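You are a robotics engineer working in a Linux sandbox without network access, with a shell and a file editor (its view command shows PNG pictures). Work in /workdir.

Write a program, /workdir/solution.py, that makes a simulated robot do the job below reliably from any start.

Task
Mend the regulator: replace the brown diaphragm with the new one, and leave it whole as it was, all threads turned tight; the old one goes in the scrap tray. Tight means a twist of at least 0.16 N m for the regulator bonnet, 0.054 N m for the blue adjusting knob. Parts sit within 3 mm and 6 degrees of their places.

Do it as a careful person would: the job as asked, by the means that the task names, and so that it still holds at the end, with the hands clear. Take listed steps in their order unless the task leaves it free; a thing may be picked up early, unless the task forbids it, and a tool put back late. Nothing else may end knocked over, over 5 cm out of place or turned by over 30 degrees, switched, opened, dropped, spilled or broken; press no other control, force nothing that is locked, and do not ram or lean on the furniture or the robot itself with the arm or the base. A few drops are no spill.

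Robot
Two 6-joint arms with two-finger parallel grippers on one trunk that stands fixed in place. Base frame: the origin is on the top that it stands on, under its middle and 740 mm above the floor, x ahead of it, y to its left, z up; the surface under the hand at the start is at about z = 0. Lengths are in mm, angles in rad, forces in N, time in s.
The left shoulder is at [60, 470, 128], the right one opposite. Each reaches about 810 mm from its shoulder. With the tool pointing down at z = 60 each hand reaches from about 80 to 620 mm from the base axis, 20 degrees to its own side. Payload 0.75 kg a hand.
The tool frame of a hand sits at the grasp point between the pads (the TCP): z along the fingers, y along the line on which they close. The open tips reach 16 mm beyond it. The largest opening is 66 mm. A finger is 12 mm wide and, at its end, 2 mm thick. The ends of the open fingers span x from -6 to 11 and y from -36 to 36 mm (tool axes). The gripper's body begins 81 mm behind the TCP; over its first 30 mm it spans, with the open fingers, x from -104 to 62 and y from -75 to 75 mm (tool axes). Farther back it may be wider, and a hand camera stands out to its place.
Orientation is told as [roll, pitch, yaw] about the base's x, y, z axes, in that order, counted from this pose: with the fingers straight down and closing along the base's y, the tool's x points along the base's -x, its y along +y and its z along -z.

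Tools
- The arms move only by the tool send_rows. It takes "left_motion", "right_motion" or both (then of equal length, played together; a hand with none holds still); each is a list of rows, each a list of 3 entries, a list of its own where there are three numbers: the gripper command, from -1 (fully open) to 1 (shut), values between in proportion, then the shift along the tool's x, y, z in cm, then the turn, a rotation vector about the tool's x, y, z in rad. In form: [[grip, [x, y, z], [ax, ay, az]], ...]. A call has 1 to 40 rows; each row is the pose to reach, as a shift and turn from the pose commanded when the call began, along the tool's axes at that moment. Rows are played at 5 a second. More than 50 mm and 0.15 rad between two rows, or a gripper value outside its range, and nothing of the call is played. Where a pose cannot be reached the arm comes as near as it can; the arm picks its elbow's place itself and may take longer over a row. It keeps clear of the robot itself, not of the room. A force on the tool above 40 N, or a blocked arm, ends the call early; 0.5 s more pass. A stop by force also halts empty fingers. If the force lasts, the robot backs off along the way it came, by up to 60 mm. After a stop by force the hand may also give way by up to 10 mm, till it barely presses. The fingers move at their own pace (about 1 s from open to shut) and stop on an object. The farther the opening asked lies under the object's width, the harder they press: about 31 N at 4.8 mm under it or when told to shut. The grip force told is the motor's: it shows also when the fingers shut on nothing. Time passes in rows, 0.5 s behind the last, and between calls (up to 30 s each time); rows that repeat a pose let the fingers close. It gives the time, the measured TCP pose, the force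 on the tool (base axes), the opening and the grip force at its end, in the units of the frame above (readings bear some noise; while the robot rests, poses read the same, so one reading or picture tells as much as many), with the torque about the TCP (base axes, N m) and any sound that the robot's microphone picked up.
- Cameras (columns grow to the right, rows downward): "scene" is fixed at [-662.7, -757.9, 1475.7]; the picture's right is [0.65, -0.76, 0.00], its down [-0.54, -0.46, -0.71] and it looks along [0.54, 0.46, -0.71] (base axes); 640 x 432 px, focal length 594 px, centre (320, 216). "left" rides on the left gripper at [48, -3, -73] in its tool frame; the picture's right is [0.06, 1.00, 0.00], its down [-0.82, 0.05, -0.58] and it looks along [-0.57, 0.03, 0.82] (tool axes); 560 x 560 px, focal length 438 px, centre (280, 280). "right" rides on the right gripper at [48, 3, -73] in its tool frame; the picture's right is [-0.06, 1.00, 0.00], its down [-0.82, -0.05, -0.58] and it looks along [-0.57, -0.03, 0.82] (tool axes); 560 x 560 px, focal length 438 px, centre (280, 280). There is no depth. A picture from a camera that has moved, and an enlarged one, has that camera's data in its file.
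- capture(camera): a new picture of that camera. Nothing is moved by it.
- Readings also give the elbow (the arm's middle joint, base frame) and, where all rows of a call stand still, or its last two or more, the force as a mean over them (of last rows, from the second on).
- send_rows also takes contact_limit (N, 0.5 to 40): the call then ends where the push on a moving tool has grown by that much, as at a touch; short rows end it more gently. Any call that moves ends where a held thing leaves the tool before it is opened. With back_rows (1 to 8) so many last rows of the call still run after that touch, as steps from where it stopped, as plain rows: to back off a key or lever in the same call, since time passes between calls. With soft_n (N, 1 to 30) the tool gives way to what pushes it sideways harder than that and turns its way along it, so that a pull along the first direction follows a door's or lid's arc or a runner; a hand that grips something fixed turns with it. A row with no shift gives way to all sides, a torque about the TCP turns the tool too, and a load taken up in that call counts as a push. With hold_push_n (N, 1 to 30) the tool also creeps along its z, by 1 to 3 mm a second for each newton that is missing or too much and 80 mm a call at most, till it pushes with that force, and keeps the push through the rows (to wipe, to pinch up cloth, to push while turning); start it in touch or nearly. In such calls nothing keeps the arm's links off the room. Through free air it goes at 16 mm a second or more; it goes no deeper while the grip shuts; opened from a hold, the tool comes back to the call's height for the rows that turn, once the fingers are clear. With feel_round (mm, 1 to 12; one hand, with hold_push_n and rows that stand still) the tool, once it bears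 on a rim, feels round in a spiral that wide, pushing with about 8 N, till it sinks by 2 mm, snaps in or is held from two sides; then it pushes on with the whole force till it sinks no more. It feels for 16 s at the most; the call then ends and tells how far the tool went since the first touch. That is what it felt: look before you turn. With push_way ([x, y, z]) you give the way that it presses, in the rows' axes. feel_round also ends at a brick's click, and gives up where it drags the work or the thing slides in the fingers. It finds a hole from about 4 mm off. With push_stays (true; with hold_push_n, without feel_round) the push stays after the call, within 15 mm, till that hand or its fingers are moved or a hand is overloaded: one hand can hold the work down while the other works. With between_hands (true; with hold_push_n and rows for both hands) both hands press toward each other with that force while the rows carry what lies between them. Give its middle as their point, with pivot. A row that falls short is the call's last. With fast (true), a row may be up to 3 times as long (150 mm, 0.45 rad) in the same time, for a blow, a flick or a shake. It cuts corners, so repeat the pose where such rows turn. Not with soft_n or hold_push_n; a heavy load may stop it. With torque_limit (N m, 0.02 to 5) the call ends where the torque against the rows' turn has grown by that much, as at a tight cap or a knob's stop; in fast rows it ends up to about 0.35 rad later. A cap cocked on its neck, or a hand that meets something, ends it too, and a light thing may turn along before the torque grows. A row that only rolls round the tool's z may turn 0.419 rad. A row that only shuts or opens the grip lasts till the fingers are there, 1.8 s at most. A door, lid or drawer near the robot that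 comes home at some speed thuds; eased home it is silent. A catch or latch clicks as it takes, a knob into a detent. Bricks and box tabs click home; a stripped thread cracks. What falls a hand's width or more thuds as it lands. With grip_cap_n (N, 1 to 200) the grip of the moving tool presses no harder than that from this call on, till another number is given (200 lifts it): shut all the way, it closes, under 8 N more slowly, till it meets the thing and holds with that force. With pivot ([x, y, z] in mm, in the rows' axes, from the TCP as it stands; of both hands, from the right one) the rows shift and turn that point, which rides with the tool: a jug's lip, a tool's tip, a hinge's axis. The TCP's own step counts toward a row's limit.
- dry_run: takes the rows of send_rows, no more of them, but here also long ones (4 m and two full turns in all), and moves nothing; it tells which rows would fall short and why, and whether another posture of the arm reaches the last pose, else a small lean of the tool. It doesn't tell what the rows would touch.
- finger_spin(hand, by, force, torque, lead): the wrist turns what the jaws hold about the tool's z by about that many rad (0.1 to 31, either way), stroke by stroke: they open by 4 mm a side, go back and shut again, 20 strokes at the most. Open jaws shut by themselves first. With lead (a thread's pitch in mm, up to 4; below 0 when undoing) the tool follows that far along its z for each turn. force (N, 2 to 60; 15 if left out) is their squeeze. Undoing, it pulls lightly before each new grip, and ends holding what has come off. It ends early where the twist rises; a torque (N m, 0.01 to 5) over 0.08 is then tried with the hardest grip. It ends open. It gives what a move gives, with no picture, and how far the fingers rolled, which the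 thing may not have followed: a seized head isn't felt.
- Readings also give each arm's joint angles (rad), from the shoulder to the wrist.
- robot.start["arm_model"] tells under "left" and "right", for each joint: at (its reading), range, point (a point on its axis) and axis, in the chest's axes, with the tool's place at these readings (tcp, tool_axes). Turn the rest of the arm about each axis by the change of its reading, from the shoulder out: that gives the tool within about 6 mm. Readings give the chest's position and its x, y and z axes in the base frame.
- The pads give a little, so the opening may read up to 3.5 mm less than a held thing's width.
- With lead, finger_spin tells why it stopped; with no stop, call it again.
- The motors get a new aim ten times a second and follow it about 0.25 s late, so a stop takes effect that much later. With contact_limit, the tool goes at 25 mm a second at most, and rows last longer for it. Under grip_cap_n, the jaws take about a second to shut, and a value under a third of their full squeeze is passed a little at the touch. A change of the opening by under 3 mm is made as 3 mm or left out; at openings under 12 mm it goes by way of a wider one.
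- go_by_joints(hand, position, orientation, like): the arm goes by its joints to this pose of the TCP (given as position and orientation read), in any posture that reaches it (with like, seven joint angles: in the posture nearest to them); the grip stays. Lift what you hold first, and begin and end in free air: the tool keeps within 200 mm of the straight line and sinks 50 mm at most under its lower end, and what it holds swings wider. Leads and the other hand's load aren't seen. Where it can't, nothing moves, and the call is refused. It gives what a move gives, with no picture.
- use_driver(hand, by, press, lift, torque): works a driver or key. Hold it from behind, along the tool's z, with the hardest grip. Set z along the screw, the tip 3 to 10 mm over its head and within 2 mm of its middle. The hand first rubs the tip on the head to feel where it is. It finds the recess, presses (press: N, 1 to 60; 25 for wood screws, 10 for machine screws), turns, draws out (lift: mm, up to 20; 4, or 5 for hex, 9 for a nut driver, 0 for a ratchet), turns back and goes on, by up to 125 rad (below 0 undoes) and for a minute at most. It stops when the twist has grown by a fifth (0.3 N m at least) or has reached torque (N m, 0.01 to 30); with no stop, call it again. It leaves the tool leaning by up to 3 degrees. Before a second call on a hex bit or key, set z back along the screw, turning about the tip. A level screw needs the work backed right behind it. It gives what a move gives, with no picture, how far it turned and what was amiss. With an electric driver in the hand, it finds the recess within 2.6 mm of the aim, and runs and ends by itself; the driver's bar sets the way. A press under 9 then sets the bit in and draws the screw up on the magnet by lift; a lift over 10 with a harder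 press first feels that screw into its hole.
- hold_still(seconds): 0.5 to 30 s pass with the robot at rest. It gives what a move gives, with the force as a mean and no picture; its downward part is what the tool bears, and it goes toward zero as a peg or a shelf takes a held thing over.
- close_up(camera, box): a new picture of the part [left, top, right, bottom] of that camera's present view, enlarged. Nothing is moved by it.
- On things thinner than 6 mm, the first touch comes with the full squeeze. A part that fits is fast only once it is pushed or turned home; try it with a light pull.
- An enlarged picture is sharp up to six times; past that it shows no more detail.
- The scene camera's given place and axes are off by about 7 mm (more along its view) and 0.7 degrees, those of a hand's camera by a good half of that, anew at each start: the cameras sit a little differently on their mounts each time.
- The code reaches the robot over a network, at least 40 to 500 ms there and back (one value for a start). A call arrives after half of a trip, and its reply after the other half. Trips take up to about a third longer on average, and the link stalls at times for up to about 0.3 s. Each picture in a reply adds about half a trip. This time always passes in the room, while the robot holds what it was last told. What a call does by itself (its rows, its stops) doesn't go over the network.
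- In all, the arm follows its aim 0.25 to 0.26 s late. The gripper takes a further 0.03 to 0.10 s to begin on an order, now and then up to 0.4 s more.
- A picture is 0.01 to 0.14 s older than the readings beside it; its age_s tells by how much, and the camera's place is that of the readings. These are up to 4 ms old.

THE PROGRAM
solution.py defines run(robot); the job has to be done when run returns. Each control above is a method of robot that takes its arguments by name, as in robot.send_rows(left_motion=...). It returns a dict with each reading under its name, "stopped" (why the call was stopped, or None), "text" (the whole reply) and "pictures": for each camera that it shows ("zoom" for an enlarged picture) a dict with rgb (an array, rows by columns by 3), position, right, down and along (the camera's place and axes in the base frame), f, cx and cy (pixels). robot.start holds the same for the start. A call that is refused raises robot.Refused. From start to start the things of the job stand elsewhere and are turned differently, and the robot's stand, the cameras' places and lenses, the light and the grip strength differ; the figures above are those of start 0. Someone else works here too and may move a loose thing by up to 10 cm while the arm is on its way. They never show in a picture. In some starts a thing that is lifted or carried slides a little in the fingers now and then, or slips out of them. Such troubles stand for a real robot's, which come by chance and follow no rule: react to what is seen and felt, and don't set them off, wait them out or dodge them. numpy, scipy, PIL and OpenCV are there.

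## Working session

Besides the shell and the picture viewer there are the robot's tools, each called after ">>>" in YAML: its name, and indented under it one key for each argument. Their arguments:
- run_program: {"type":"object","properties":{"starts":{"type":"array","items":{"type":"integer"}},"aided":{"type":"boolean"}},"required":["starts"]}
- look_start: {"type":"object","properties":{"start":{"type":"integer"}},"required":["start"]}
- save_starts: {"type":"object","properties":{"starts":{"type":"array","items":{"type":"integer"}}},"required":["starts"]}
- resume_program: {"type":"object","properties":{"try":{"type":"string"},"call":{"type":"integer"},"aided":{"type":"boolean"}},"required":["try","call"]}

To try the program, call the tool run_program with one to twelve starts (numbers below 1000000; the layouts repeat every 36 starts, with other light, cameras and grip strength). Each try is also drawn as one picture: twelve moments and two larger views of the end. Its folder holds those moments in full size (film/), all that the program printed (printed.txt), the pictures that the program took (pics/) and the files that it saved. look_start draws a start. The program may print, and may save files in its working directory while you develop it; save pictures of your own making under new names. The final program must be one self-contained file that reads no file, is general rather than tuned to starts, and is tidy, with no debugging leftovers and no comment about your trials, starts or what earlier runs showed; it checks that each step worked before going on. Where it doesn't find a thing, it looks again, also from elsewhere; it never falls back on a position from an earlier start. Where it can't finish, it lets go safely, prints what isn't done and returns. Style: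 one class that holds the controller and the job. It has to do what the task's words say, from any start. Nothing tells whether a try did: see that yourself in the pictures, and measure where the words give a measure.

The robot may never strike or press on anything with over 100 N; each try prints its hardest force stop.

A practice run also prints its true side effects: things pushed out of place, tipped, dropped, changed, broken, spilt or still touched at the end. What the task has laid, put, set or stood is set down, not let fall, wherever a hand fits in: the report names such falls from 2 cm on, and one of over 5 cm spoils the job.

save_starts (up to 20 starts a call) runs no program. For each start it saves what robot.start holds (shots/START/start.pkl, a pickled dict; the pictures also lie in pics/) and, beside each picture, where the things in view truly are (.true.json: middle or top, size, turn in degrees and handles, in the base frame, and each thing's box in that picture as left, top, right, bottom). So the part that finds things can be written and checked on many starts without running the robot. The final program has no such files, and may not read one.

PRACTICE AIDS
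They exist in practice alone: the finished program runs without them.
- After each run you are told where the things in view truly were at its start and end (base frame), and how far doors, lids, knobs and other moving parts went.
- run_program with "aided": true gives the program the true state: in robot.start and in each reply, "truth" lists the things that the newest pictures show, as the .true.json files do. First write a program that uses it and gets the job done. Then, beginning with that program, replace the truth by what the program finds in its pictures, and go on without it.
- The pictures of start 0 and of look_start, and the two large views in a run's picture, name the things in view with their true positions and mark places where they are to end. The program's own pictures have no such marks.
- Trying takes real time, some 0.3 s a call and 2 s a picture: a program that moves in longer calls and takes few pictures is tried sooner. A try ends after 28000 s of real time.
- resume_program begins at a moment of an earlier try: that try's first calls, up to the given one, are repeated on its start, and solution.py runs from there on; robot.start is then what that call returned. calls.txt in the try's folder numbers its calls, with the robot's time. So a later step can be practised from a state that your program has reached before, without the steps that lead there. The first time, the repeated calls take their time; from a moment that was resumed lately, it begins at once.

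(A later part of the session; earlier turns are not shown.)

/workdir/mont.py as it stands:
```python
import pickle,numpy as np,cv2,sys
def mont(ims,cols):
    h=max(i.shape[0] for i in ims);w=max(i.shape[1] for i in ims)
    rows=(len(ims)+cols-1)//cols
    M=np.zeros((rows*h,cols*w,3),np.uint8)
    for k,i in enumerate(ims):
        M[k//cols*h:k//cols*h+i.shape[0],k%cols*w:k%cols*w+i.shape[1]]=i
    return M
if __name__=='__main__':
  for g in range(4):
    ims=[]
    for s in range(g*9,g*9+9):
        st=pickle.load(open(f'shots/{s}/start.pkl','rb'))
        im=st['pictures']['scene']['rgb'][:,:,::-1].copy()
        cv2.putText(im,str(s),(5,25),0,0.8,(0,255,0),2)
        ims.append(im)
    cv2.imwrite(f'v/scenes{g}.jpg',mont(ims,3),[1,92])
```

View /workdir/v/scenes0.jpg

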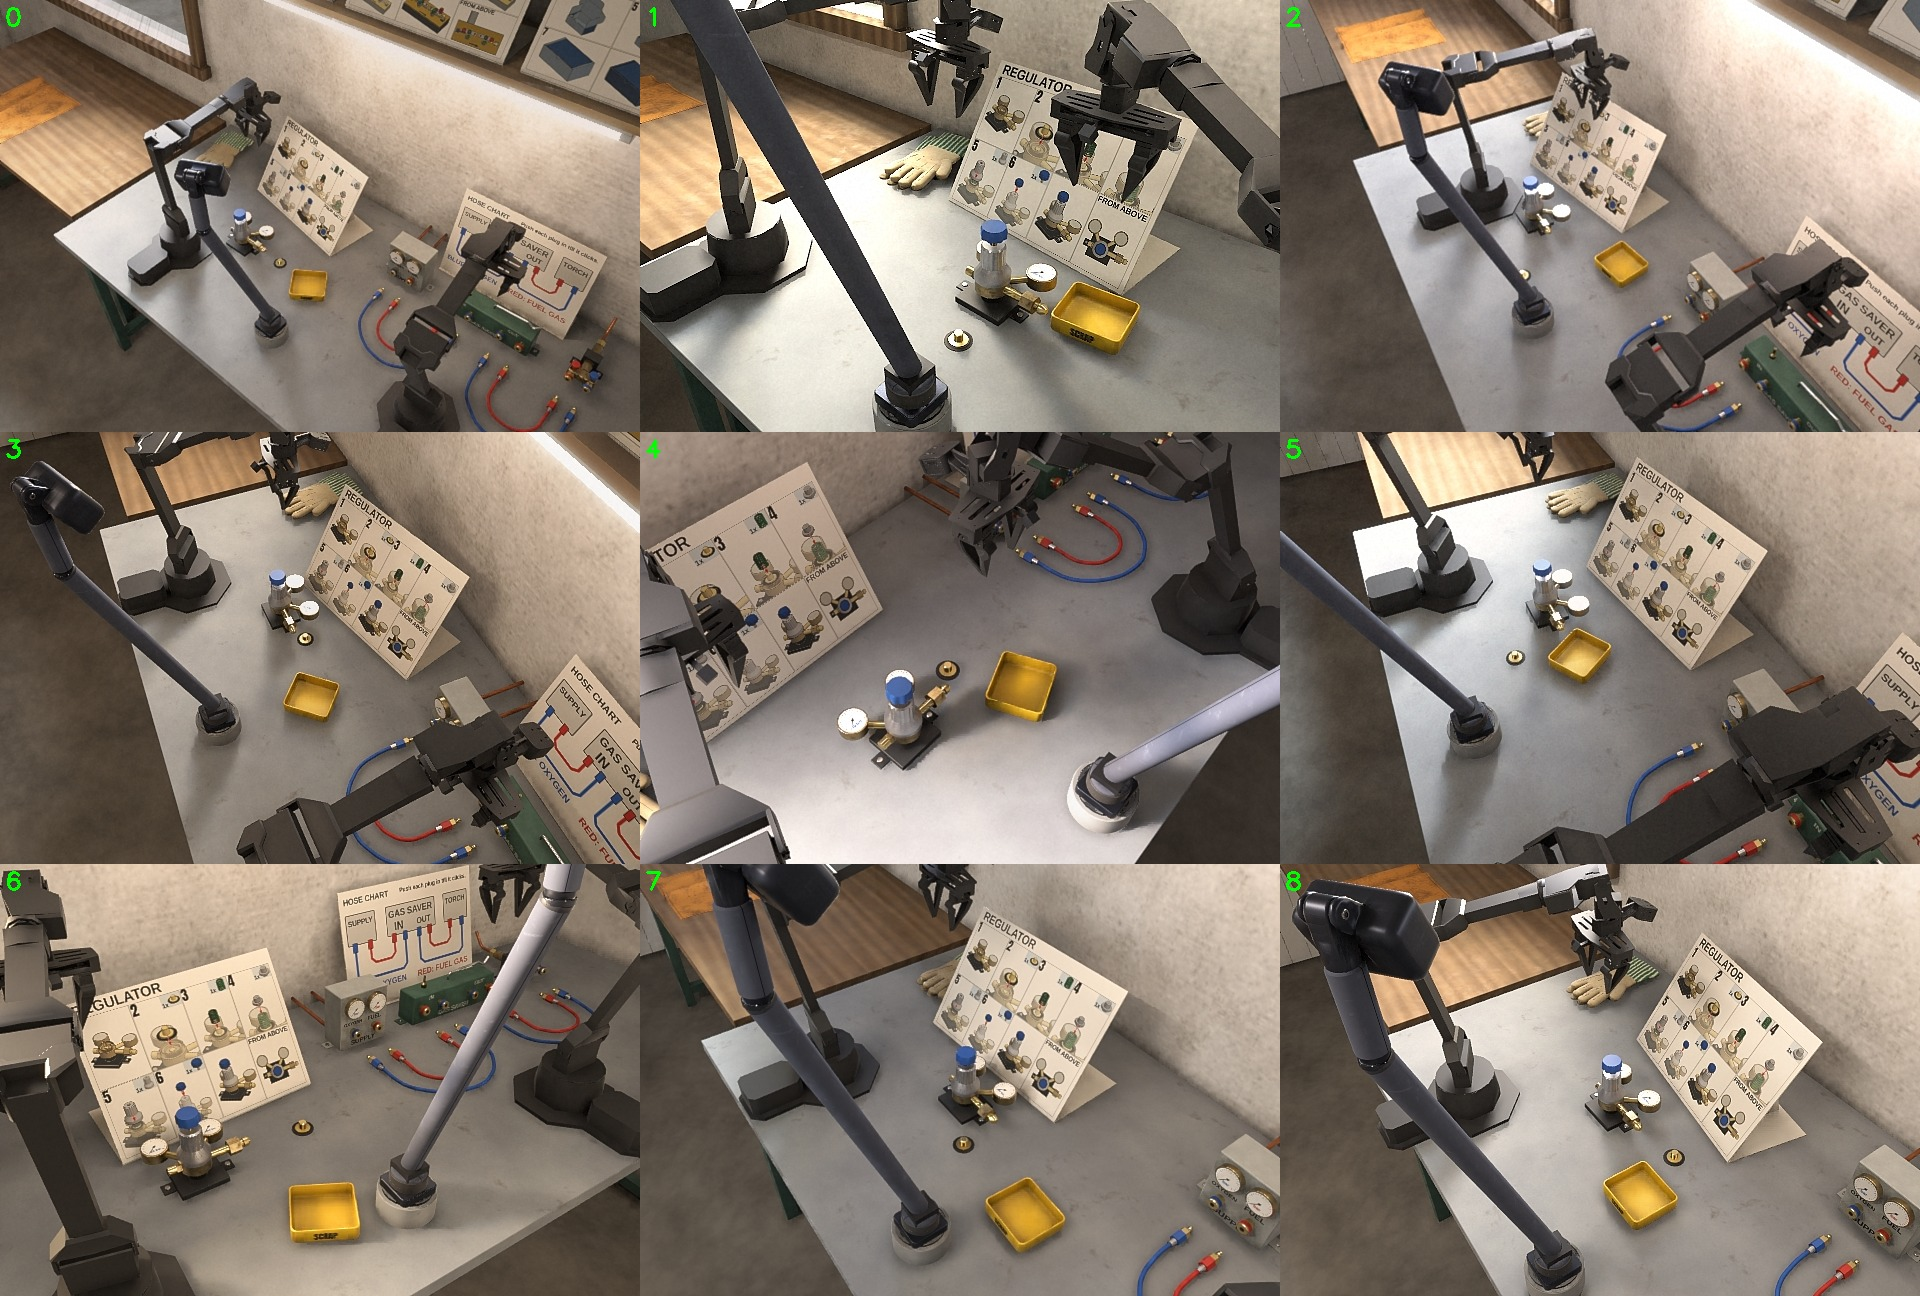

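```bash
cd /workdir; cat > lib0.py <<'E'
import numpy as np, cv2, pickle, time, json
from scipy.spatial.transform import Rotation as Rot
R0=np.diag([-1.,1,-1])
def rpy(o): return Rot.from_euler('xyz',o).as_matrix()@R0
def torpy(R): return Rot.from_matrix(R@R0).as_euler('xyz')
class Arm:
    def __init__(s,robot,side='left'):
        s.r=robot; s.side=side; s.last=robot.start
        s.cp=np.array(s.last[side+'_position'],float); s.cR=rpy(s.last[side+'_orientation']); s.grip=-1.
    @property
    def p(s): return np.array(s.last[s.side+'_position'],float)
    @property
    def R(s): return rpy(s.last[s.side+'_orientation'])
    def show(s,tag=''):
        l=s.last;k=s.side
        print(tag,'t',l['t'],'p',s.p,'cmd',s.cp.round(1),'o',l[k+'_orientation'],'cmd',torpy(s.cR).round(3),'F',l[k+'_wrist_force'],'T',l[k+'_ft_torque'],'gap',l[k+'_finger_gap'],l[k+'_gripper_force'],'stop',l['stopped'])
    def move(s,p=None,R=None,grip=None,step=30,astep=0.12,hold=0,**kw):
        p=s.cp if p is None else np.array(p,float); R=s.cR if R is None else R
        if grip is not None: s.grip=grip
        d=s.cR.T@(p-s.cp); w=Rot.from_matrix(s.cR.T@R).as_rotvec()
        n=int(max(1,np.ceil(np.linalg.norm(d)/step),np.ceil(np.linalg.norm(w)/astep)))
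        rows=[[s.grip,list(map(float,d*min(1,(i+1)/n)/10)),list(map(float,w*min(1,(i+1)/n)))] for i in range(n+hold)]
        s.last=s.r.send_rows(**{s.side+'_motion':rows},**kw)
        s.cp,s.cR=p,R
        return s.last
def true(rep,name):
    for t in rep['truth'] if isinstance(rep['truth'],list) else rep['truth']['things']:
        if t['name']==name: return t
E
cat lib0.py > solution.py; cat >> solution.py <<'E'
def run(robot):
    a=Arm(robot)
    print([m for m in dir(robot) if not m.startswith('_')])
    print(robot.start['truth'])
    r=robot.close_up(camera='scene',box=[355,60,545,305]); print(r['text'], r.keys(), r['pictures'].keys())
    r=robot.close_up(camera='scene',box=[375,80,535,190])
    r=robot.close_up(camera='scene',box=[290,180,420,310])
    r=a.move([240,270,260],rpy([0,0,0])); print(r['text'],r['pictures'].keys()); a.show()
    r=robot.capture(camera='left');print(r['text'])
    r=a.move([300,270,200],rpy([0,0,0])); a.show()
    r=robot.capture(camera='left')
    r=a.move([300,270,240],rpy([0,0,0])); a.show()
    r=a.move([330,230,240],rpy([0,-0.5,0])); a.show()
    r=robot.capture(camera='left')
    r=a.move([200,270,160],rpy([0,-0.2,0])); a.show()
    r=robot.capture(camera='left')
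    print(r['truth'])
E
```

```text
(no output)
```

>>> run_program:
  starts: [8]
  aided: true

```text
start 8: the program ran to its end; ended at 11 s after 12 calls; force stops 0; side effects: none; picture: runs/004_start8/film.png
truly, at the start (base frame, mm): new diaphragm middle [332.0, 93.0, 9.0], turned -124.0 degrees; regulator bonnet middle [300.0, 270.0, 84.0], turned -90.0 degrees; blue adjusting knob middle [300.0, 270.0, 129.0], turned -90.0 degrees; scrap tray top [214.0, 51.0, 4.0], turned -91.0 degrees; leaflet middle [545.0, 211.0, 133.0], turned -101.0 degrees; red hose plug middle [418.0, -410.0, 9.0], turned -90.0 degrees; red hose middle [325.0, -337.0, 5.0]; red hose plug middle [418.0, -265.0, 9.0], turned -90.0 degrees; scrap tray middle [214.0, 51.0, 15.0], turned -91.0 degrees; blue hose plug middle [418.0, -205.0, 9.0], turned -90.0 degrees; hose chart middle [680.0, -500.0, 148.0], turned -90.0 degrees
truly, at the end (base frame, mm): new diaphragm middle [332.0, 93.0, 9.0], turned -124.0 degrees; regulator bonnet middle [300.0, 270.0, 84.0], turned -90.0 degrees; blue adjusting knob middle [300.0, 270.0, 129.0], turned -90.0 degrees; scrap tray top [214.0, 51.0, 4.0], turned -91.0 degrees; scrap tray middle [214.0, 51.0, 15.0], turned -91.0 degrees; red hose plug middle [418.0, -410.0, 9.0], turned -90.0 degrees; leaflet middle [545.0, 211.0, 133.0], turned -101.0 degrees; red hose middle [325.0, -337.0, 5.0]; red hose plug middle [418.0, -265.0, 9.0], turned -90.0 degrees; blue hose plug middle [418.0, -205.0, 9.0], turned -90.0 degrees; hose chart middle [680.0, -500.0, 148.0], turned -90.0 degrees
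431.0]
left joints allow a turn about the tool's z of: [3.84, -2.094]
chest position: [-0.1, 0.1, 128.0]
chest axes: [[1.0, 0.0, 0.0], [0.0, 1.0, 0.0], [0.0, 0.0, 1.0]] dict_keys([])
 t 2.7 p [240.8 271.1 257.6] cmd [240. 270. 260.] o [0.007, 0.005, -0.003] cmd [0. 0. 0.] F [6.1, -7.8, 5.6] T [0.12, 0.27, 0.01] gap 65.9 0.0 stop None
taken
 t 4.5 p [297.9 268.9 201.9] cmd [300. 270. 200.] o [-0.002, -0.007, -0.002] cmd [0. 0. 0.] F [0.6, -1.4, 4.3] T [0.17, 0.2, 0.04] gap 65.9 0.0 stop None
 t 6.1 p [297.5 269.7 235.1] cmd [300. 270. 240.] o [0.007, 0.003, -0.003] cmd [0. 0. 0.] F [-4.7, 3.4, -6.5] T [-0.18, -0.16, 0.04] gap 65.9 0.0 stop None
 t 7.8 p [329.6 227.5 236.5] cmd [330. 230. 240.] o [0.006, -0.491, -0.002] cmd [ 0.  -0.5  0. ] F [7.0, -8.9, 3.8] T [0.08, 0.22, 0.09] gap 65.9 0.0 stop None
 t 10.4 p [201.9 269.  162.4] cmd [200. 270. 160.] o [0.007, -0.213, 0.0] cmd [ 0.  -0.2  0. ] F [4.1, -8.8, 2.5] T [-0.03, -0.1, -0.06] gap 65.9 0.0 stop None
[{'name': 'new diaphragm', 'centre': [332.0, 93.0, 9.0], 'size': [44.0, 44.0, 18.0], 'yaw': -124.0, 'tilt': 0, 'foot_top_z': [0.0, 18.0]}, {'name': 'regulator bonnet', 'centre': [300.0, 270.0, 84.0], 'size': [59.0, 59.0, 64.0], 'yaw': -90.0, 'tilt': 0, 'foot_top_z': [52.0, 116.0]}, {'name': 'blue adjusting knob', 'centre': [300.0, 270.0, 129.0], 'size': [42.0, 42.0, 40.0], 'yaw': -90.0, 'tilt': 0, 'foot_top_z': [109.0, 149.0]}, {'name': 'scrap tray', 'top': [214.0, 51.0, 4.0], 'size': [104.0, 94.0], 'yaw': -91.0}, {'name': 'scrap tray', 'centre': [214.0, 51.0, 15.0], 'size': [110.0, 100.0, 30.0], 'yaw': -91.0, 'tilt': 0, 'foot_top_z': [0.0, 30.0]}, {'name': 'red hose plug', 'centre': [418.0, -410.0, 9.0], 'size': [20.0, 17.0, 56.0], 'yaw': -90.0, 'tilt': 90, 'foot_top_z': [0.0, 17.0]}, {'name': 'leaflet', 'centre': [545.0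, 211.0, 133.0], 'size': [420.0, 193.0, 265.0], 'yaw': -101.0, 'tilt': 0, 'foot_top_z': [0.0, 265.0]}, {'name': 'red hose', 'centre': [325.0, -337.0, 5.0], 'corners': [[300.0, -289.0, 4.0], [307.0, -392.0, 4.0], [388.0, -410.0, 9.0], [388.0, -265.0, 9.0]], 'top_z': 9.0}, {'name': 'red hose plug', 'centre': [418.0, -265.0, 9.0], 'size': [20.0, 17.0, 56.0], 'yaw': -90.0, 'tilt': 90, 'foot_top_z': [0.0, 17.0]}, {'name': 'blue hose plug', 'centre': [418.0, -205.0, 9.0], 'size': [20.0, 17.0, 56.0], 'yaw': -90.0, 'tilt': 90, 'foot_top_z': [0.0, 17.0]}, {'name': 'hose chart', 'centre': [680.0, -500.0, 148.0], 'size': [420.0, 103.0, 296.0], 'yaw': -90.0, 'tilt': 0, 'foot_top_z': [0.0, 296.0]}]
```

```bash
cd /workdir/runs/004_start8; ls -R . | head -60; cat calls.txt; cut -c1-1200 printed.txt | head -70
```

```text
.:
calls.txt
film
film.png
pics
printed.txt
solution.py

./film:
00_0s.png
01_0s.png
02_0s.png
03_6s.png
04_6s.png
05_6s.png
06_6s.png
07_6s.png
08_6s.png
09_11s.png
10_11s.png
11_11s.png

./pics:
000_left.json
000_left.png
000_right.json
000_right.png
000_scene.json
000_scene.png
001_zoom.json
001_zoom.png
002_zoom.json
002_zoom.png
003_zoom.json
003_zoom.png
005_left.json
005_left.png
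007_left.json
007_left.png
011_left.json
011_left.png
013_left.json
013_left.png
1 0.2 s close_up
2 0.6 s close_up
3 1.0 s close_up
4 2.7 s send_rows
5 3.0 s capture
6 4.5 s send_rows
7 4.8 s capture
8 6.1 s send_rows
9 7.8 s send_rows
10 8.1 s capture
11 10.4 s send_rows
12 10.7 s capture
['Refused', 'start']
[{'name': 'new diaphragm', 'centre': [332.0, 93.0, 9.0], 'size': [44.0, 44.0, 18.0], 'yaw': -124.0, 'tilt': 0, 'foot_top_z': [0.0, 18.0]}, {'name': 'regulator bonnet', 'centre': [300.0, 270.0, 84.0], 'size': [59.0, 59.0, 64.0], 'yaw': -90.0, 'tilt': 0, 'foot_top_z': [52.0, 116.0]}, {'name': 'blue adjusting knob', 'centre': [300.0, 270.0, 129.0], 'size': [42.0, 42.0, 40.0], 'yaw': -90.0, 'tilt': 0, 'foot_top_z': [109.0, 149.0]}, {'name': 'scrap tray', 'top': [214.0, 51.0, 4.0], 'size': [104.0, 94.0], 'yaw': -91.0}, {'name': 'leaflet', 'centre': [545.0, 211.0, 133.0], 'size': [420.0, 193.0, 265.0], 'yaw': -101.0, 'tilt': 0, 'foot_top_z': [0.0, 265.0]}, {'name': 'red hose plug', 'centre': [418.0, -410.0, 9.0], 'size': [20.0, 17.0, 56.0], 'yaw': -90.0, 'tilt': 90, 'foot_top_z': [0.0, 17.0]}, {'name': 'red hose', 'centre': [325.0, -337.0, 5.0], 'corners': [[300.0, -289.0, 4.0], [307.0, -392.0, 4.0], [388.0, -410.0, 9.0], [388.0, -265.0, 9.0]], 'top_z': 9.0}, {'name': 'red hose plug', 'centre': [418.0, -265.0, 9.0], 'size': [20.0, 17.0, 56.0], 'yaw': -90.0, 'tilt': 90, 'foot_top_z': [0.0, 17.0]}, {'name': 'scrap tray', 'centre': [214.0, 51.0, 15.0], 'size': [110.0, 100.0, 30.0], 'yaw': -
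1.76 times; it has an f, cx and cy of its own dict_keys(['stopped', 'text', '1.76 times; it has an f, cx and cy of its own', 'truth', 'pictures']) dict_keys(['zoom'])
t: 2.7
left_position: [240.8, 271.1, 257.6]
left_orientation: [0.007, 0.005, -0.003]
left_wrist_force: [6.1, -7.8, 5.6]
left_ft_torque: [0.12, 0.27, 0.01]
left_finger_gap: 65.9
left_gripper_force: 0.0
left_joint angles: [0.834, -0.288, 0.0, 1.777, -0.002, 1.663, 0.829]
left_elbow: [40.9, 491.1, 432.9]
right_position: [300.5, -470.0, 325.2]
right_orientation: [0.0, 0.01, 0.004]
right_wrist_force: [0.4, 0.1, 0.7]
right_ft_torque: [-0.11, 0.02, -0.03]
right_finger_gap: 65.9
right_gripper_force: 0.2
right_joint angles: [0.0, -0.333, 0.0, 1.587, 0.0, 1.901, -0.003]
right_elbow: [18.0, -470.1, 431.0]
left joints allow a turn about the tool's z of: [3.84, -2.094]
chest position: [-0.1, 0.1, 128.0]
chest axes: [[1.0, 0.0, 0.0], [0.0, 1.0, 0.0], [0.0, 0.0, 1.0]] dict_keys([])
 t 2.7 p [240.8 271.1 257.6] cmd [240. 270. 260.] o [0.007, 0.005, -0.003] cmd [0. 0. 0.] F [6.1, -7.8, 5.6] T [0.12, 0.27, 0.01] gap 65.9 0.0 stop None
taken
 t 4.5 p [297.9 268.9 201.9] cmd [300. 270. 200.] o [-0.002, -0.007, -0.002] cmd [0. 0. 0.] F [0.6, -1.4, 4.3] T [0.17, 0.2, 0.04] gap 65.9 0.0 stop None
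 t 6.1 p [297.5 269.7 235.1] cmd [300. 270. 240.] o [0.007, 0.003, -0.003] cmd [0. 0. 0.] F [-4.7, 3.4, -6.5] T [-0.18, -0.16, 0.04] gap 65.9 0.0 stop None
 t 7.8 p [329.6 227.5 236.5] cmd [330. 230. 240.] o [0.006, -0.491, -0.002] cmd [ 0.  -0.5  0. ] F [7.0, -8.9, 3.8] T [0.08, 0.22, 0.09] gap 65.9 0.0 stop None
 t 10.4 p [201.9 269.  162.4] cmd [200. 270. 160.] o [0.007, -0.213, 0.0] cmd [ 0.  -0.2  0. ] F [4.1, -8.8, 2.5] T [-0.03, -0.1, -0.06] gap 65.9 0.0 stop None
[{'name': 'new diaphragm', 'centre': [332.0, 93.0, 9.0], 'size': [44.0, 44.0, 18.0], 'yaw': -124.0, 'tilt': 0, 'foot_top_z': [0.0, 18.0]}, {'name': 'regulator bonnet', 'centre': [300.0, 270.0, 84.0], 'size': [59.0, 59.0, 64.0], 'yaw': -90.0, 'tilt': 0, 'foot_top_z': [52.0, 116.0]}, {'name': 'blue adjusting knob', 'centre': [300.0, 270.0, 129.0], 'size': [42.0, 42.0, 40.0], 'yaw': -90.0, 'tilt': 0, 'foot_top_z': [109.0, 149.0]}, {'name': 'scrap tray', 'top': [214.0, 51.0, 4.0], 'size': [104.0, 94.0], 'yaw': -91.0}, {'name': 'scrap tray', 'centre': [214.0, 51.0, 15.0], 'size': [110.0, 100.0, 30.0], 'yaw': -91.0, 'tilt': 0, 'foot_top_z': [0.0, 30.0]}, {'name': 'red hose plug', 'centre': [418.0, -410.0, 9.0], 'size': [20.0, 17.0, 56.0], 'yaw': -90.0, 'tilt': 90, 'foot_top_z': [0.0, 17.0]}, {'name': 'leaflet', 'centre': [545.0, 211.0, 133.0], 'size': [420.0, 193.0, 265.0], 'yaw': -101.0, 'tilt': 0, 'foot_top_z': [0.0, 265.0]}, {'name': 'red hose', 'centre': [325.0, -337.0, 5.0], 'corners': [[300.0, -289.0, 4.0], [307.0, -392.0, 4.0], [388.0, -410.0, 9.0], [388.0, -265.0, 9.0]], 'top_z': 9.0}, {'name': 'red hose plug', 'centre': [418.0, -265.0, 9.0], 'size': [20.0, 17.0, 56.0], 'yaw': -9
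```

```bash
cd /workdir; python3 -c "
import cv2,glob
from mont import mont
d='runs/004_start8/pics/'
ims=[cv2.imread(d+f) for f in ['001_zoom.png','002_zoom.png','003_zoom.png']]
print([i.shape for i in ims])
cv2.imwrite('v/a.jpg',mont(ims,3),[1,92])
ims=[cv2.imread(f) for f in sorted(glob.glob(d+'0*_left.png'))[1:]]
cv2.imwrite('v/b.jpg',mont(ims,2),[1,92])
"; cat runs/004_start8/pics/003_zoom.json
```

```text
[(432, 640, 3), (432, 640, 3), (432, 640, 3)]
{"position": [-222.0, -465.6, 929.9], "right": [0.8291, -0.5591, 0.0], "down": [-0.3823, -0.567, -0.7297], "along": [0.4079, 0.605, -0.6838], "f": 1972.1, "cx": 203.7, "cy": 119.6, "age_s": 0.082}
```

View /workdir/v/a.jpg

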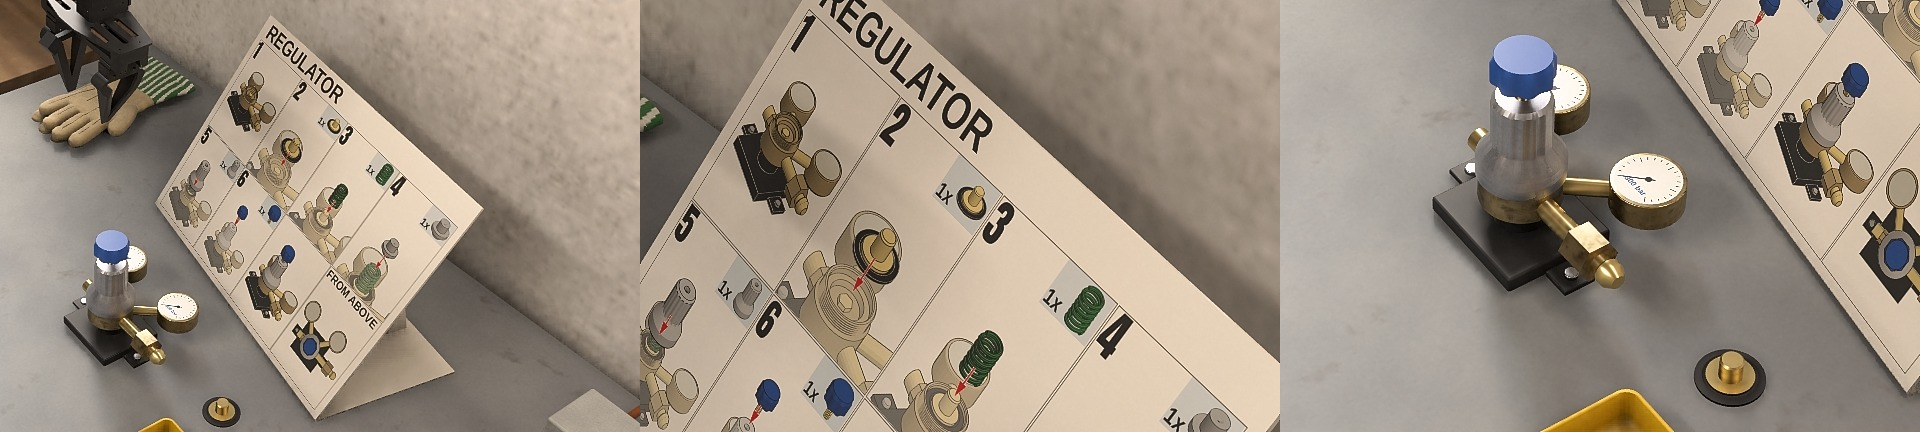

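View /workdir/v/b.jpg

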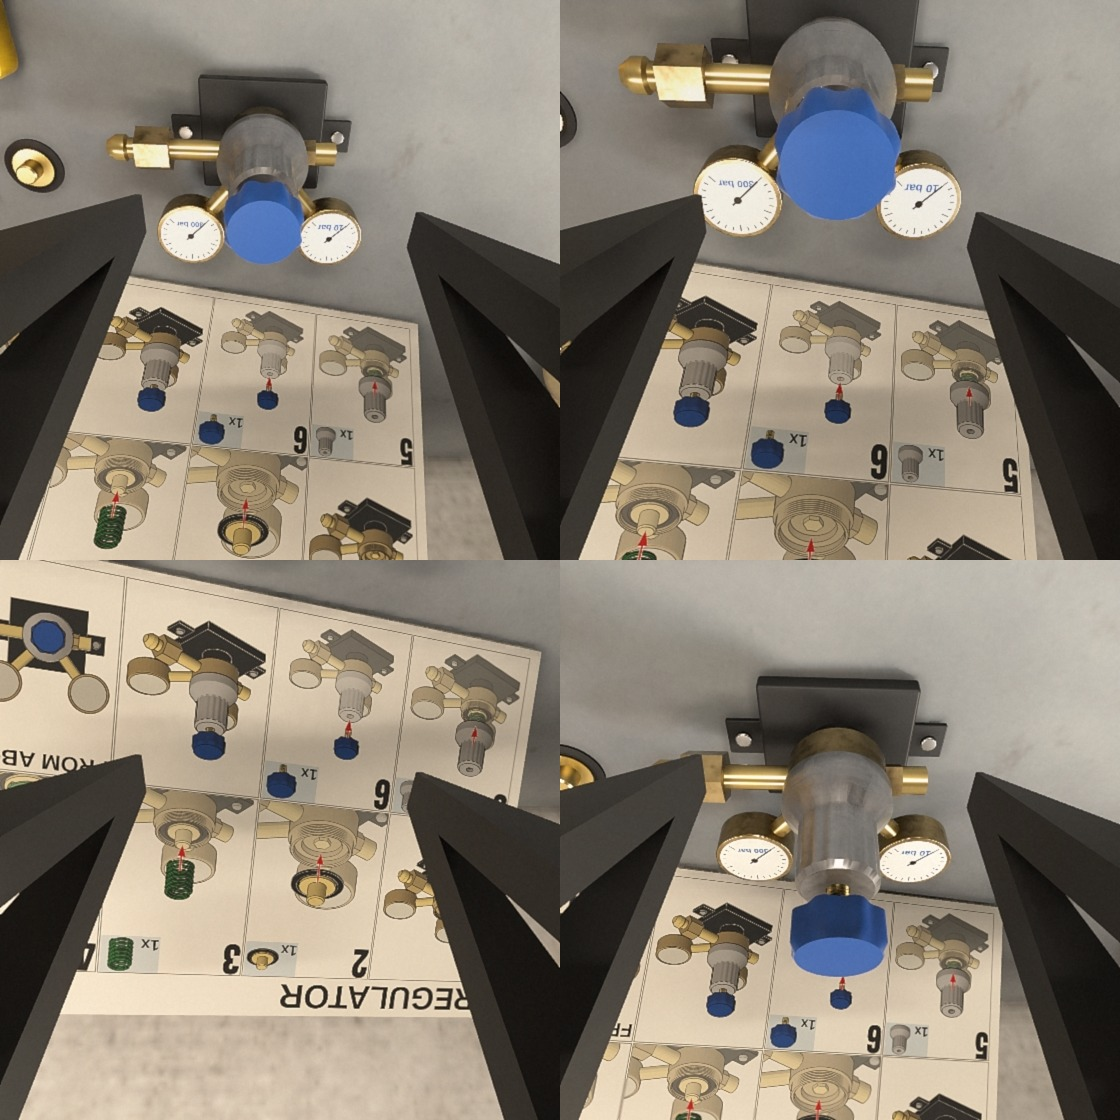

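```bash
cd /workdir; cat > devlog.py <<'E'
class Logged:
    """development wrapper: records every call and reply"""
    def __init__(s,robot):
        s._r=robot; s.start=robot.start; s.Refused=robot.Refused; s.log=[('start',{},s._strip(robot.start))]
    def _strip(s,rep):
        import cv2
        o=dict(rep); o['pictures']={c:{**{k:v for k,v in p.items() if k!='rgb'},'png':cv2.imencode('.png',p['rgb'][:,:,::-1])[1]} for c,p in rep.get('pictures',{}).items()}
        return o
    def __getattr__(s,n):
        f=getattr(s._r,n)
        def g(**kw):
            rep=f(**kw); s.log.append((n,kw,s._strip(rep))); return rep
        return g
    def dump(s):
        import pickle
        pickle.dump(s.log,open('log.pkl','wb'))
E
cat lib0.py devlog.py > solution.py; cat >> solution.py <<'E'
def run(robot):
    robot=Logged(robot)
    a=Arm(robot)
    c=np.array(true(robot.start,'regulator bonnet')['centre'])*[1,1,0]
    try:
        P=[([-60,0,260],[0,0,0]),([0,0,260],[0,0,0]),([0,0,220],[0,0,0]),([0,0,190],[0,0,0]),([0,0,220],[0,0,0]),([-40,0,200],[0,0,0]),([-70,0,180],[0,0,0]),
           ([-70,0,220],[0,0,0]),([0,0,220],[0,0.3,0]),([40,0,220],[0,0.55,0]),([-30,40,230],[0,0,-0.6]),([0,50,230],[0,0,-1.2]),([0,50,230],[0,0,-1.57]),([30,30,240],[0,0,-2.2]),([-30,0,230],[0,0,0]),
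           ([-30,-30,230],[0,0,0.6]),([0,-50,230],[0,0,1.2]),([0,-50,230],[0,0,1.57]),([-30,0,230],[0,0,0]),([-30,-100,230],[0,0,0]),([-30,100,230],[0,0,0]),([-130,0,230],[0,0,0]),([-100,-200,230],[0,0,0.9]),([-30,0,230],[0,0,0]),([-30,0,230],[0.3,0,0]),([-30,0,230],[-0.3,0,0]),([-30,0,230],[0,0,0])]
        for p,o in P:
            a.move(c+p,rpy(o),hold=1); a.show()
            robot.capture(camera='left')
        a.move(grip=0.,hold=4);a.show();robot.capture(camera='left')
        a.move(grip=1.,hold=4);a.show();robot.capture(camera='left')
    finally: robot.dump()
E
```

```text
(no output)
```

>>> run_program:
  starts: [8,1,4]
  aided: true

```text
start 8: the program ran to its end; ended at 71 s after 58 calls; force stops 0; side effects: none; picture: runs/005_start8/film.png
truly, at the start (base frame, mm): new diaphragm middle [332.0, 93.0, 9.0], turned -124.0 degrees; regulator bonnet middle [300.0, 270.0, 84.0], turned -90.0 degrees; blue adjusting knob middle [300.0, 270.0, 129.0], turned -90.0 degrees; scrap tray top [214.0, 51.0, 4.0], turned -91.0 degrees; leaflet middle [545.0, 211.0, 133.0], turned -101.0 degrees; red hose plug middle [418.0, -410.0, 9.0], turned -90.0 degrees; red hose middle [325.0, -337.0, 5.0]; red hose plug middle [418.0, -265.0, 9.0], turned -90.0 degrees; scrap tray middle [214.0, 51.0, 15.0], turned -91.0 degrees; blue hose plug middle [418.0, -205.0, 9.0], turned -90.0 degrees; hose chart middle [680.0, -500.0, 148.0], turned -90.0 degrees
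truly, at the end (base frame, mm): new diaphragm middle [332.0, 93.0, 9.0], turned -124.0 degrees; regulator bonnet middle [300.0, 270.0, 84.0], turned -90.0 degrees; blue adjusting knob middle [300.0, 270.0, 129.0], turned -90.0 degrees; scrap tray top [214.0, 51.0, 4.0], turned -91.0 degrees; leaflet middle [545.0, 211.0, 133.0], turned -101.0 degrees; scrap tray middle [214.0, 51.0, 15.0], turned -91.0 degrees; red hose plug middle [418.0, -410.0, 9.0], turned -90.0 degrees; red hose middle [325.0, -337.0, 5.0]; red hose plug middle [418.0, -265.0, 9.0], turned -90.0 degrees; blue hose plug middle [418.0, -205.0, 9.0], turned -90.0 degrees; hose chart middle [680.0, -500.0, 148.0], turned -90.0 degrees
2.3 239.7] cmd [330. 300. 240.] o [0.002, 0.002, -2.191] cmd [ 0.   0.  -2.2] F [-6.8, 5.8, -6.6] T [-0.14, -0.28, 0.01] gap 65.9 0.0 stop None
 t 33.5 p [272.4 269.3 229.2] cmd [270. 270. 230.] o [0.01, 0.0, 0.002] cmd [0. 0. 0.] F [8.9, -6.9, 3.7] T [-0.03, 0.11, -0.05] gap 65.9 0.1 stop None
 t 35.9 p [269.5 243.9 228.1] cmd [270. 240. 230.] o [0.007, -0.002, 0.6] cmd [0.  0.  0.6] F [-5.6, 7.1, -4.5] T [0.17, 0.01, 0.01] gap 65.9 0.1 stop None
 t 38.6 p [299.3 221.6 229.2] cmd [300. 220. 230.] o [-0.002, -0.003, 1.192] cmd [0.  0.  1.2] F [-7.4, 6.7, -5.8] T [-0.13, -0.31, -0.02] gap 65.9 0.0 stop None
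 t 40.9 p [299.5 221.6 229.4] cmd [300. 220. 230.] o [-0.003, -0.004, 1.565] cmd [0.   0.   1.57] F [-2.9, 2.3, -0.8] T [0.22, 0.1, -0.03] gap 65.9 0.1 stop None
 t 45.0 p [270.5 267.6 228.2] cmd [270. 270. 230.] o [0.005, 0.0, -0.003] cmd [0. 0. 0.] F [6.6, -8.5, 3.3] T [-0.22, -0.08, 0.03] gap 65.9 0.1 stop None
 t 47.2 p [269.6 170.9 229.4] cmd [270. 170. 230.] o [0.007, -0.003, -0.005] cmd [0. 0. 0.] F [-6.2, 9.8, -6.6] T [-0.33, -0.1, 0.0] gap 65.9 0.1 stop None
 t 50.0 p [271.8 370.4 230. ] cmd [270. 370. 230.] o [0.002, -0.005, -0.002] cmd [0. 0. 0.] F [7.0, -5.6, 3.3] T [-0.03, -0.34, 0.04] gap 65.9 0.1 stop None
 t 52.4 p [167.4 274.  227. ] cmd [170. 270. 230.] o [0.01, -0.003, -0.003] cmd [0. 0. 0.] F [-3.2, 6.2, -4.9] T [0.13, 0.19, -0.04] gap 65.9 0.0 stop None
 t 55.4 p [201.3  71.7 227.6] cmd [200.  70. 230.] o [0.003, -0.014, 0.894] cmd [0.  0.  0.9] F [-4.0, 13.0, -7.2] T [-0.24, -0.18, 0.0] gap 65.9 0.1 stop None
 t 58.4 p [270.1 269.5 229.6] cmd [270. 270. 230.] o [0.009, 0.001, 0.005] cmd [0. 0. 0.] F [7.0, -7.5, 3.0] T [-0.06, -0.19, 0.02] gap 65.9 0.0 stop None
 t 60.4 p [268.9 271.5 228.9] cmd [270. 270. 230.] o [0.302, -0.002, -0.002] cmd [0.3 0.  0. ] F [-6.1, 7.5, -5.5] T [-0.31, -0.08, -0.05] gap 65.9 0.0 stop None
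 t 63.0 p [270.9 270.  229.5] cmd [270. 270. 230.] o [-0.291, 0.0, 0.0] cmd [-0.3  0.   0. ] F [6.0, -4.1, 5.3] T [0.13, 0.05, -0.02] gap 65.9 0.0 stop None
 t 65.0 p [268.6 271.7 229.1] cmd [270. 270. 230.] o [0.002, 0.0, 0.004] cmd [0. 0. 0.] F [-5.9, 6.4, -7.5] T [-0.27, -0.18, -0.01] gap 65.9 0.0 stop None
 t 67.7 p [269.  271.6 229.6] cmd [270. 270. 230.] o [0.002, -0.002, 0.004] cmd [0. 0. 0.] F [-4.7, 3.9, -3.3] T [-0.08, 0.11, 0.01] gap 33.0 0.0 stop None
 t 70.4 p [269.1 271.6 229.9] cmd [270. 270. 230.] o [0.002, -0.003, 0.004] cmd [0. 0. 0.] F [-1.1, 1.9, -1.7] T [-0.04, 0.08, 0.02] gap 0.0 18.9 stop None

start 1: the program ran to its end; ended at 62 s after 58 calls; force stops 0; side effects: none; picture: runs/005_start1/film.png
truly, at the start (base frame, mm): new diaphragm middle [147.0, 52.0, 9.0], turned -131.0 degrees; regulator bonnet middle [250.0, 70.0, 84.0], turned -90.0 degrees; blue adjusting knob middle [250.0, 70.0, 129.0], turned -90.0 degrees; scrap tray top [314.0, -83.0, 4.0], turned -82.0 degrees; scrap tray middle [314.0, -83.0, 15.0], turned -82.0 degrees; leaflet middle [513.0, 117.0, 133.0], turned -95.0 degrees; work gloves middle [518.0, 476.0, 13.0], turned -170.0 degrees
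truly, at the end (base frame, mm): new diaphragm middle [147.0, 52.0, 9.0], turned -131.0 degrees; regulator bonnet middle [250.0, 70.0, 84.0], turned -90.0 degrees; blue adjusting knob middle [250.0, 70.0, 129.0], turned -90.0 degrees; scrap tray top [314.0, -83.0, 4.0], turned -82.0 degrees; leaflet middle [513.0, 117.0, 133.0], turned -95.0 degrees; scrap tray middle [314.0, -83.0, 15.0], turned -82.0 degrees; work gloves middle [518.0, 476.0, 13.0], turned -170.0 degrees
0. 100. 240.] o [0.005, 0.009, -2.199] cmd [ 0.   0.  -2.2] F [-7.3, 10.5, -6.9] T [-0.32, -0.11, 0.0] gap 65.9 0.1 stop None
 t 30.5 p [223.4  70.2 232.3] cmd [220.  70. 230.] o [0.0, -0.009, -0.002] cmd [0. 0. 0.] F [-0.9, 5.3, -1.1] T [-0.15, -0.17, 0.0] gap 65.9 0.1 stop None
 t 32.6 p [219.6  41.5 229.6] cmd [220.  40. 230.] o [0.002, -0.009, 0.599] cmd [0.  0.  0.6] F [-6.4, 18.8, -8.4] T [-0.6, -0.31, -0.01] gap 65.9 0.0 stop None
 t 34.7 p [218.   14.8 229.2] cmd [250.  20. 230.] o [0.007, -0.005, 1.007] cmd [0.  0.  1.2] F [-15.4, 19.4, -8.9] T [-0.52, -1.1, -0.33] gap 65.9 0.1 stop None
 t 36.7 p [244.3  23.7 229.9] cmd [250.  20. 230.] o [-0.003, -0.011, 1.468] cmd [0.   0.   1.57] F [-7.3, 18.0, -9.0] T [-0.22, 0.05, -0.04] gap 65.9 0.0 stop None
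 t 40.6 p [222.4  72.7 222. ] cmd [220.  70. 230.] o [0.021, -0.002, -0.094] cmd [0. 0. 0.] F [5.7, -15.8, 5.9] T [0.17, 0.19, 0.03] gap 65.9 0.0 stop None
 t 42.5 p [245.2  -8.2 234.9] cmd [220. -30. 230.] o [0.016, -0.018, 0.092] cmd [0. 0. 0.] F [-4.7, 34.3, -6.7] T [-3.11, 0.28, 1.13] gap 65.9 0.1 stop None
 t 45.1 p [230.5 174.2 227.4] cmd [220. 170. 230.] o [0.016, -0.004, -0.1] cmd [0. 0. 0.] F [5.7, -10.4, 4.1] T [0.32, 0.08, 0.01] gap 65.9 0.0 stop None
 t 46.9 p [147.3 109.9 229.2] cmd [120.  70. 230.] o [0.005, -0.011, -0.103] cmd [0. 0. 0.] F [-2.4, 9.5, -5.5] T [-0.31, -0.01, -0.02] gap 65.9 0.1 stop None
 t 48.0 p [147.5 108.7 229.1] cmd [ 150. -130.  230.] o [0.005, -0.011, -0.1] cmd [0.  0.  0.9] F [-2.3, 8.8, -4.1] T [-0.2, 0.01, -0.04] gap 65.9 0.0 stop None
 t 50.7 p [352.3 158.9 230.1] cmd [220.  70. 230.] o [0.007, 0.004, -0.989] cmd [0. 0. 0.] F [-9.1, 8.5, -6.1] T [-0.22, -0.23, -0.01] gap 65.9 0.1 stop None
 t 52.6 p [355.  155.1 223.8] cmd [220.  70. 230.] o [0.3, 0.016, -0.993] cmd [0.3 0.  0. ] F [8.5, -11.8, 3.3] T [0.05, 0.17, -0.04] gap 65.9 0.0 stop None
 t 55.0 p [353.2 157.6 231.7] cmd [220.  70. 230.] o [-0.293, 0.0, -0.995] cmd [-0.3  0.   0. ] F [-8.4, 6.0, -5.7] T [-0.05, -0.27, 0.06] gap 65.9 0.0 stop None
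 t 56.7 p [355.3 155.2 224.2] cmd [220.  70. 230.] o [-0.005, 0.015, -0.993] cmd [0. 0. 0.] F [11.9, -11.8, 4.8] T [0.13, 0.29, -0.02] gap 65.9 0.0 stop None
 t 59.4 p [355.4 155.7 224.3] cmd [220.  70. 230.] o [-0.002, 0.016, -0.993] cmd [0. 0. 0.] F [8.9, -8.0, 3.5] T [0.26, 0.16, -0.01] gap 33.0 0.1 stop None
 t 61.8 p [355.3 155.7 224.5] cmd [220.  70. 230.] o [0.0, 0.014, -0.993] cmd [0. 0. 0.] F [8.1, -7.7, 3.5] T [0.22, 0.15, -0.02] gap 0.0 21.6 stop None

start 4: the program ran to its end; ended at 61 s after 58 calls; force stops 0; side effects: none; picture: runs/005_start4/film.png
truly, at the start (base frame, mm): new diaphragm middle [342.0, -29.0, 9.0], turned 39.0 degrees; regulator bonnet middle [300.0, 120.0, 84.0], turned -90.0 degrees; blue adjusting knob middle [300.0, 120.0, 129.0], turned -90.0 degrees; scrap tray top [218.0, -81.0, 4.0], turned -68.0 degrees; scrap tray middle [218.0, -81.0, 15.0], turned -68.0 degrees; leaflet middle [629.0, 160.0, 133.0], turned -90.0 degrees; work gloves middle [568.0, 526.0, 13.0], turned -170.0 degrees; blue hose plug middle [418.0, -355.0, 9.0], turned -90.0 degrees
truly, at the end (base frame, mm): new diaphragm middle [342.0, -29.0, 9.0], turned 39.0 degrees; regulator bonnet middle [300.0, 120.0, 84.0], turned -90.0 degrees; blue adjusting knob middle [300.0, 120.0, 129.0], turned -90.0 degrees; scrap tray top [218.0, -81.0, 4.0], turned -68.0 degrees; scrap tray middle [218.0, -81.0, 15.0], turned -68.0 degrees; leaflet middle [629.0, 160.0, 133.0], turned -90.0 degrees; blue hose plug middle [418.0, -355.0, 9.0], turned -90.0 degrees
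39.1] cmd [330. 150. 240.] o [0.003, 0.007, -2.201] cmd [ 0.   0.  -2.2] F [-9.0, 9.4, -7.0] T [-0.25, -0.13, 0.04] gap 66.0 0.0 stop None
 t 29.6 p [271.9 117.4 225.3] cmd [270. 120. 230.] o [0.017, -0.002, 0.0] cmd [0. 0. 0.] F [7.4, -11.9, 4.9] T [0.01, 0.08, -0.03] gap 66.0 0.0 stop None
 t 31.6 p [271.2  91.9 229.3] cmd [270.  90. 230.] o [0.0, -0.01, 0.597] cmd [0.  0.  0.6] F [-5.3, 11.2, -6.3] T [-0.21, -0.22, 0.02] gap 66.0 0.0 stop None
 t 34.1 p [299.3  70.2 229.6] cmd [300.  70. 230.] o [-0.005, -0.008, 1.192] cmd [0.  0.  1.2] F [-8.1, 14.2, -8.4] T [-0.16, -0.26, -0.02] gap 66.0 0.1 stop None
 t 35.9 p [299.4  70.2 229.7] cmd [300.  70. 230.] o [-0.009, -0.005, 1.562] cmd [0.   0.   1.57] F [-3.9, 7.6, -3.9] T [-0.02, -0.16, 0.05] gap 66.0 0.1 stop None
 t 39.8 p [271.3 117.7 223.7] cmd [270. 120. 230.] o [0.019, 0.0, 0.002] cmd [0. 0. 0.] F [7.9, -13.8, 5.1] T [0.32, 0.03, 0.04] gap 66.0 0.2 stop None
 t 41.2 p [279.2  56.  228.1] cmd [270.  20. 230.] o [0.014, -0.007, 0.037] cmd [0. 0. 0.] F [-7.1, 21.9, -9.2] T [-0.98, 0.03, 0.16] gap 66.0 0.0 stop None
 t 43.7 p [270.3 246.5 228.1] cmd [270. 220. 230.] o [0.01, 0.0, 0.004] cmd [0. 0. 0.] F [7.3, -7.5, 4.7] T [0.29, 0.07, 0.03] gap 66.0 0.2 stop None
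 t 45.8 p [169.6 149.8 227.9] cmd [170. 120. 230.] o [0.005, -0.007, 0.002] cmd [0. 0. 0.] F [-3.3, 8.8, -5.8] T [-0.32, -0.01, -0.05] gap 66.0 0.0 stop None
 t 48.2 p [196.9 -24.2 227.7] cmd [200. -80. 230.] o [-0.003, -0.014, 0.777] cmd [0.  0.  0.9] F [-4.9, 18.0, -7.8] T [-0.2, -0.02, -0.04] gap 66.0 0.1 stop None
 t 50.9 p [290.7 163.4 225.5] cmd [270. 120. 230.] o [0.012, 0.0, -0.117] cmd [0. 0. 0.] F [7.7, -11.2, 5.5] T [0.32, 0.08, 0.02] gap 66.0 0.0 stop None
 t 52.6 p [288.7 165.7 229.8] cmd [270. 120. 230.] o [0.302, 0.0, -0.127] cmd [0.3 0.  0. ] F [-6.3, 10.8, -6.3] T [-0.31, -0.03, -0.06] gap 66.0 0.0 stop None
 t 54.8 p [290.8 163.1 226.1] cmd [270. 120. 230.] o [-0.281, 0.005, -0.12] cmd [-0.3  0.   0. ] F [7.8, -9.0, 4.4] T [0.34, 0.1, -0.09] gap 66.0 0.1 stop None
 t 56.5 p [289.5 166.5 228.7] cmd [270. 120. 230.] o [0.004, -0.002, -0.12] cmd [0. 0. 0.] F [-6.8, 9.6, -5.3] T [-0.32, -0.04, -0.04] gap 66.0 0.0 stop None
 t 58.8 p [289.6 166.4 229.2] cmd [270. 120. 230.] o [0.004, -0.002, -0.12] cmd [0. 0. 0.] F [-3.9, 5.8, -2.9] T [-0.1, 0.03, -0.02] gap 33.0 0.0 stop None
 t 61.0 p [289.7 166.2 229.1] cmd [270. 120. 230.] o [0.004, -0.002, -0.12] cmd [0. 0. 0.] F [-3.4, 6.1, -3.8] T [-0.15, -0.05, 0.0] gap 0.0 25.7 stop None
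```

```bash
cd /workdir; cat > ld.py <<'E'
import pickle,numpy as np,cv2,glob
def load(d):
    L=pickle.load(open(d+'/log.pkl','rb'))
    for n,kw,rep in L:
        for c,p in rep['pictures'].items(): p['rgb']=cv2.imdecode(p['png'],1)[:,:,::-1].copy()
    return L
STD=('t:','left_','right_','chest','left joints','right joints')
def extra(rep): return ' | '.join(l for l in rep['text'].split('\n') if not l.startswith(STD))
E
python3 -c "
from ld import *
from mont import mont
L=load('runs/005_start1')
for i,(n,kw,rep) in enumerate(L):
    if n=='send_rows' and extra(rep): print(i,extra(rep), [k for k in rep if not k.startswith(STD)])
print(L[2][2].keys())
L=load('runs/005_start8')
ims=[cv2.resize(r['pictures']['left']['rgb'][:,:,::-1],None,fx=.57,fy=.57,interpolation=cv2.INTER_AREA) for n,k,r in L if n=='capture']
cv2.imwrite('v/a.jpg',mont(ims,6),[1,90])
"
```

```text
33 left hand out of reach, approached as far as the arm can: row 6 (row 6: the arm would meet the other arm; short by 6.0 mm and 0.105 rad) ['stopped', 'text', 't', 'left hand out of reach, approached as far as the arm can', 'truth', 'pictures']
35 the left wrist leant on something, up to 5 N ['stopped', 'text', 't', 'the left wrist leant on something, up to 5 N', 'truth', 'pictures']
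37 the left wrist leant on something, up to 9 N ['stopped', 'text', 't', 'the left wrist leant on something, up to 9 N', 'truth', 'pictures']
43 left hand out of reach, approached as far as the arm can: row 4 (row 4: the arm would meet the robot's body; short by 7.0 mm and 0.0 rad) ['stopped', 'text', 't', 'left hand out of reach, approached as far as the arm can', 'truth', 'pictures']
45 left hand out of reach, approached as far as the arm can: row 1 (row 1: the arm would meet the robot's body; short by 24.0 mm and 0.105 rad) ['stopped', 'text', 't', 'left hand out of reach, approached as far as the arm can', 'truth', 'pictures']
dict_keys(['stopped', 'text', 'taken', 'truth', 'pictures'])
```

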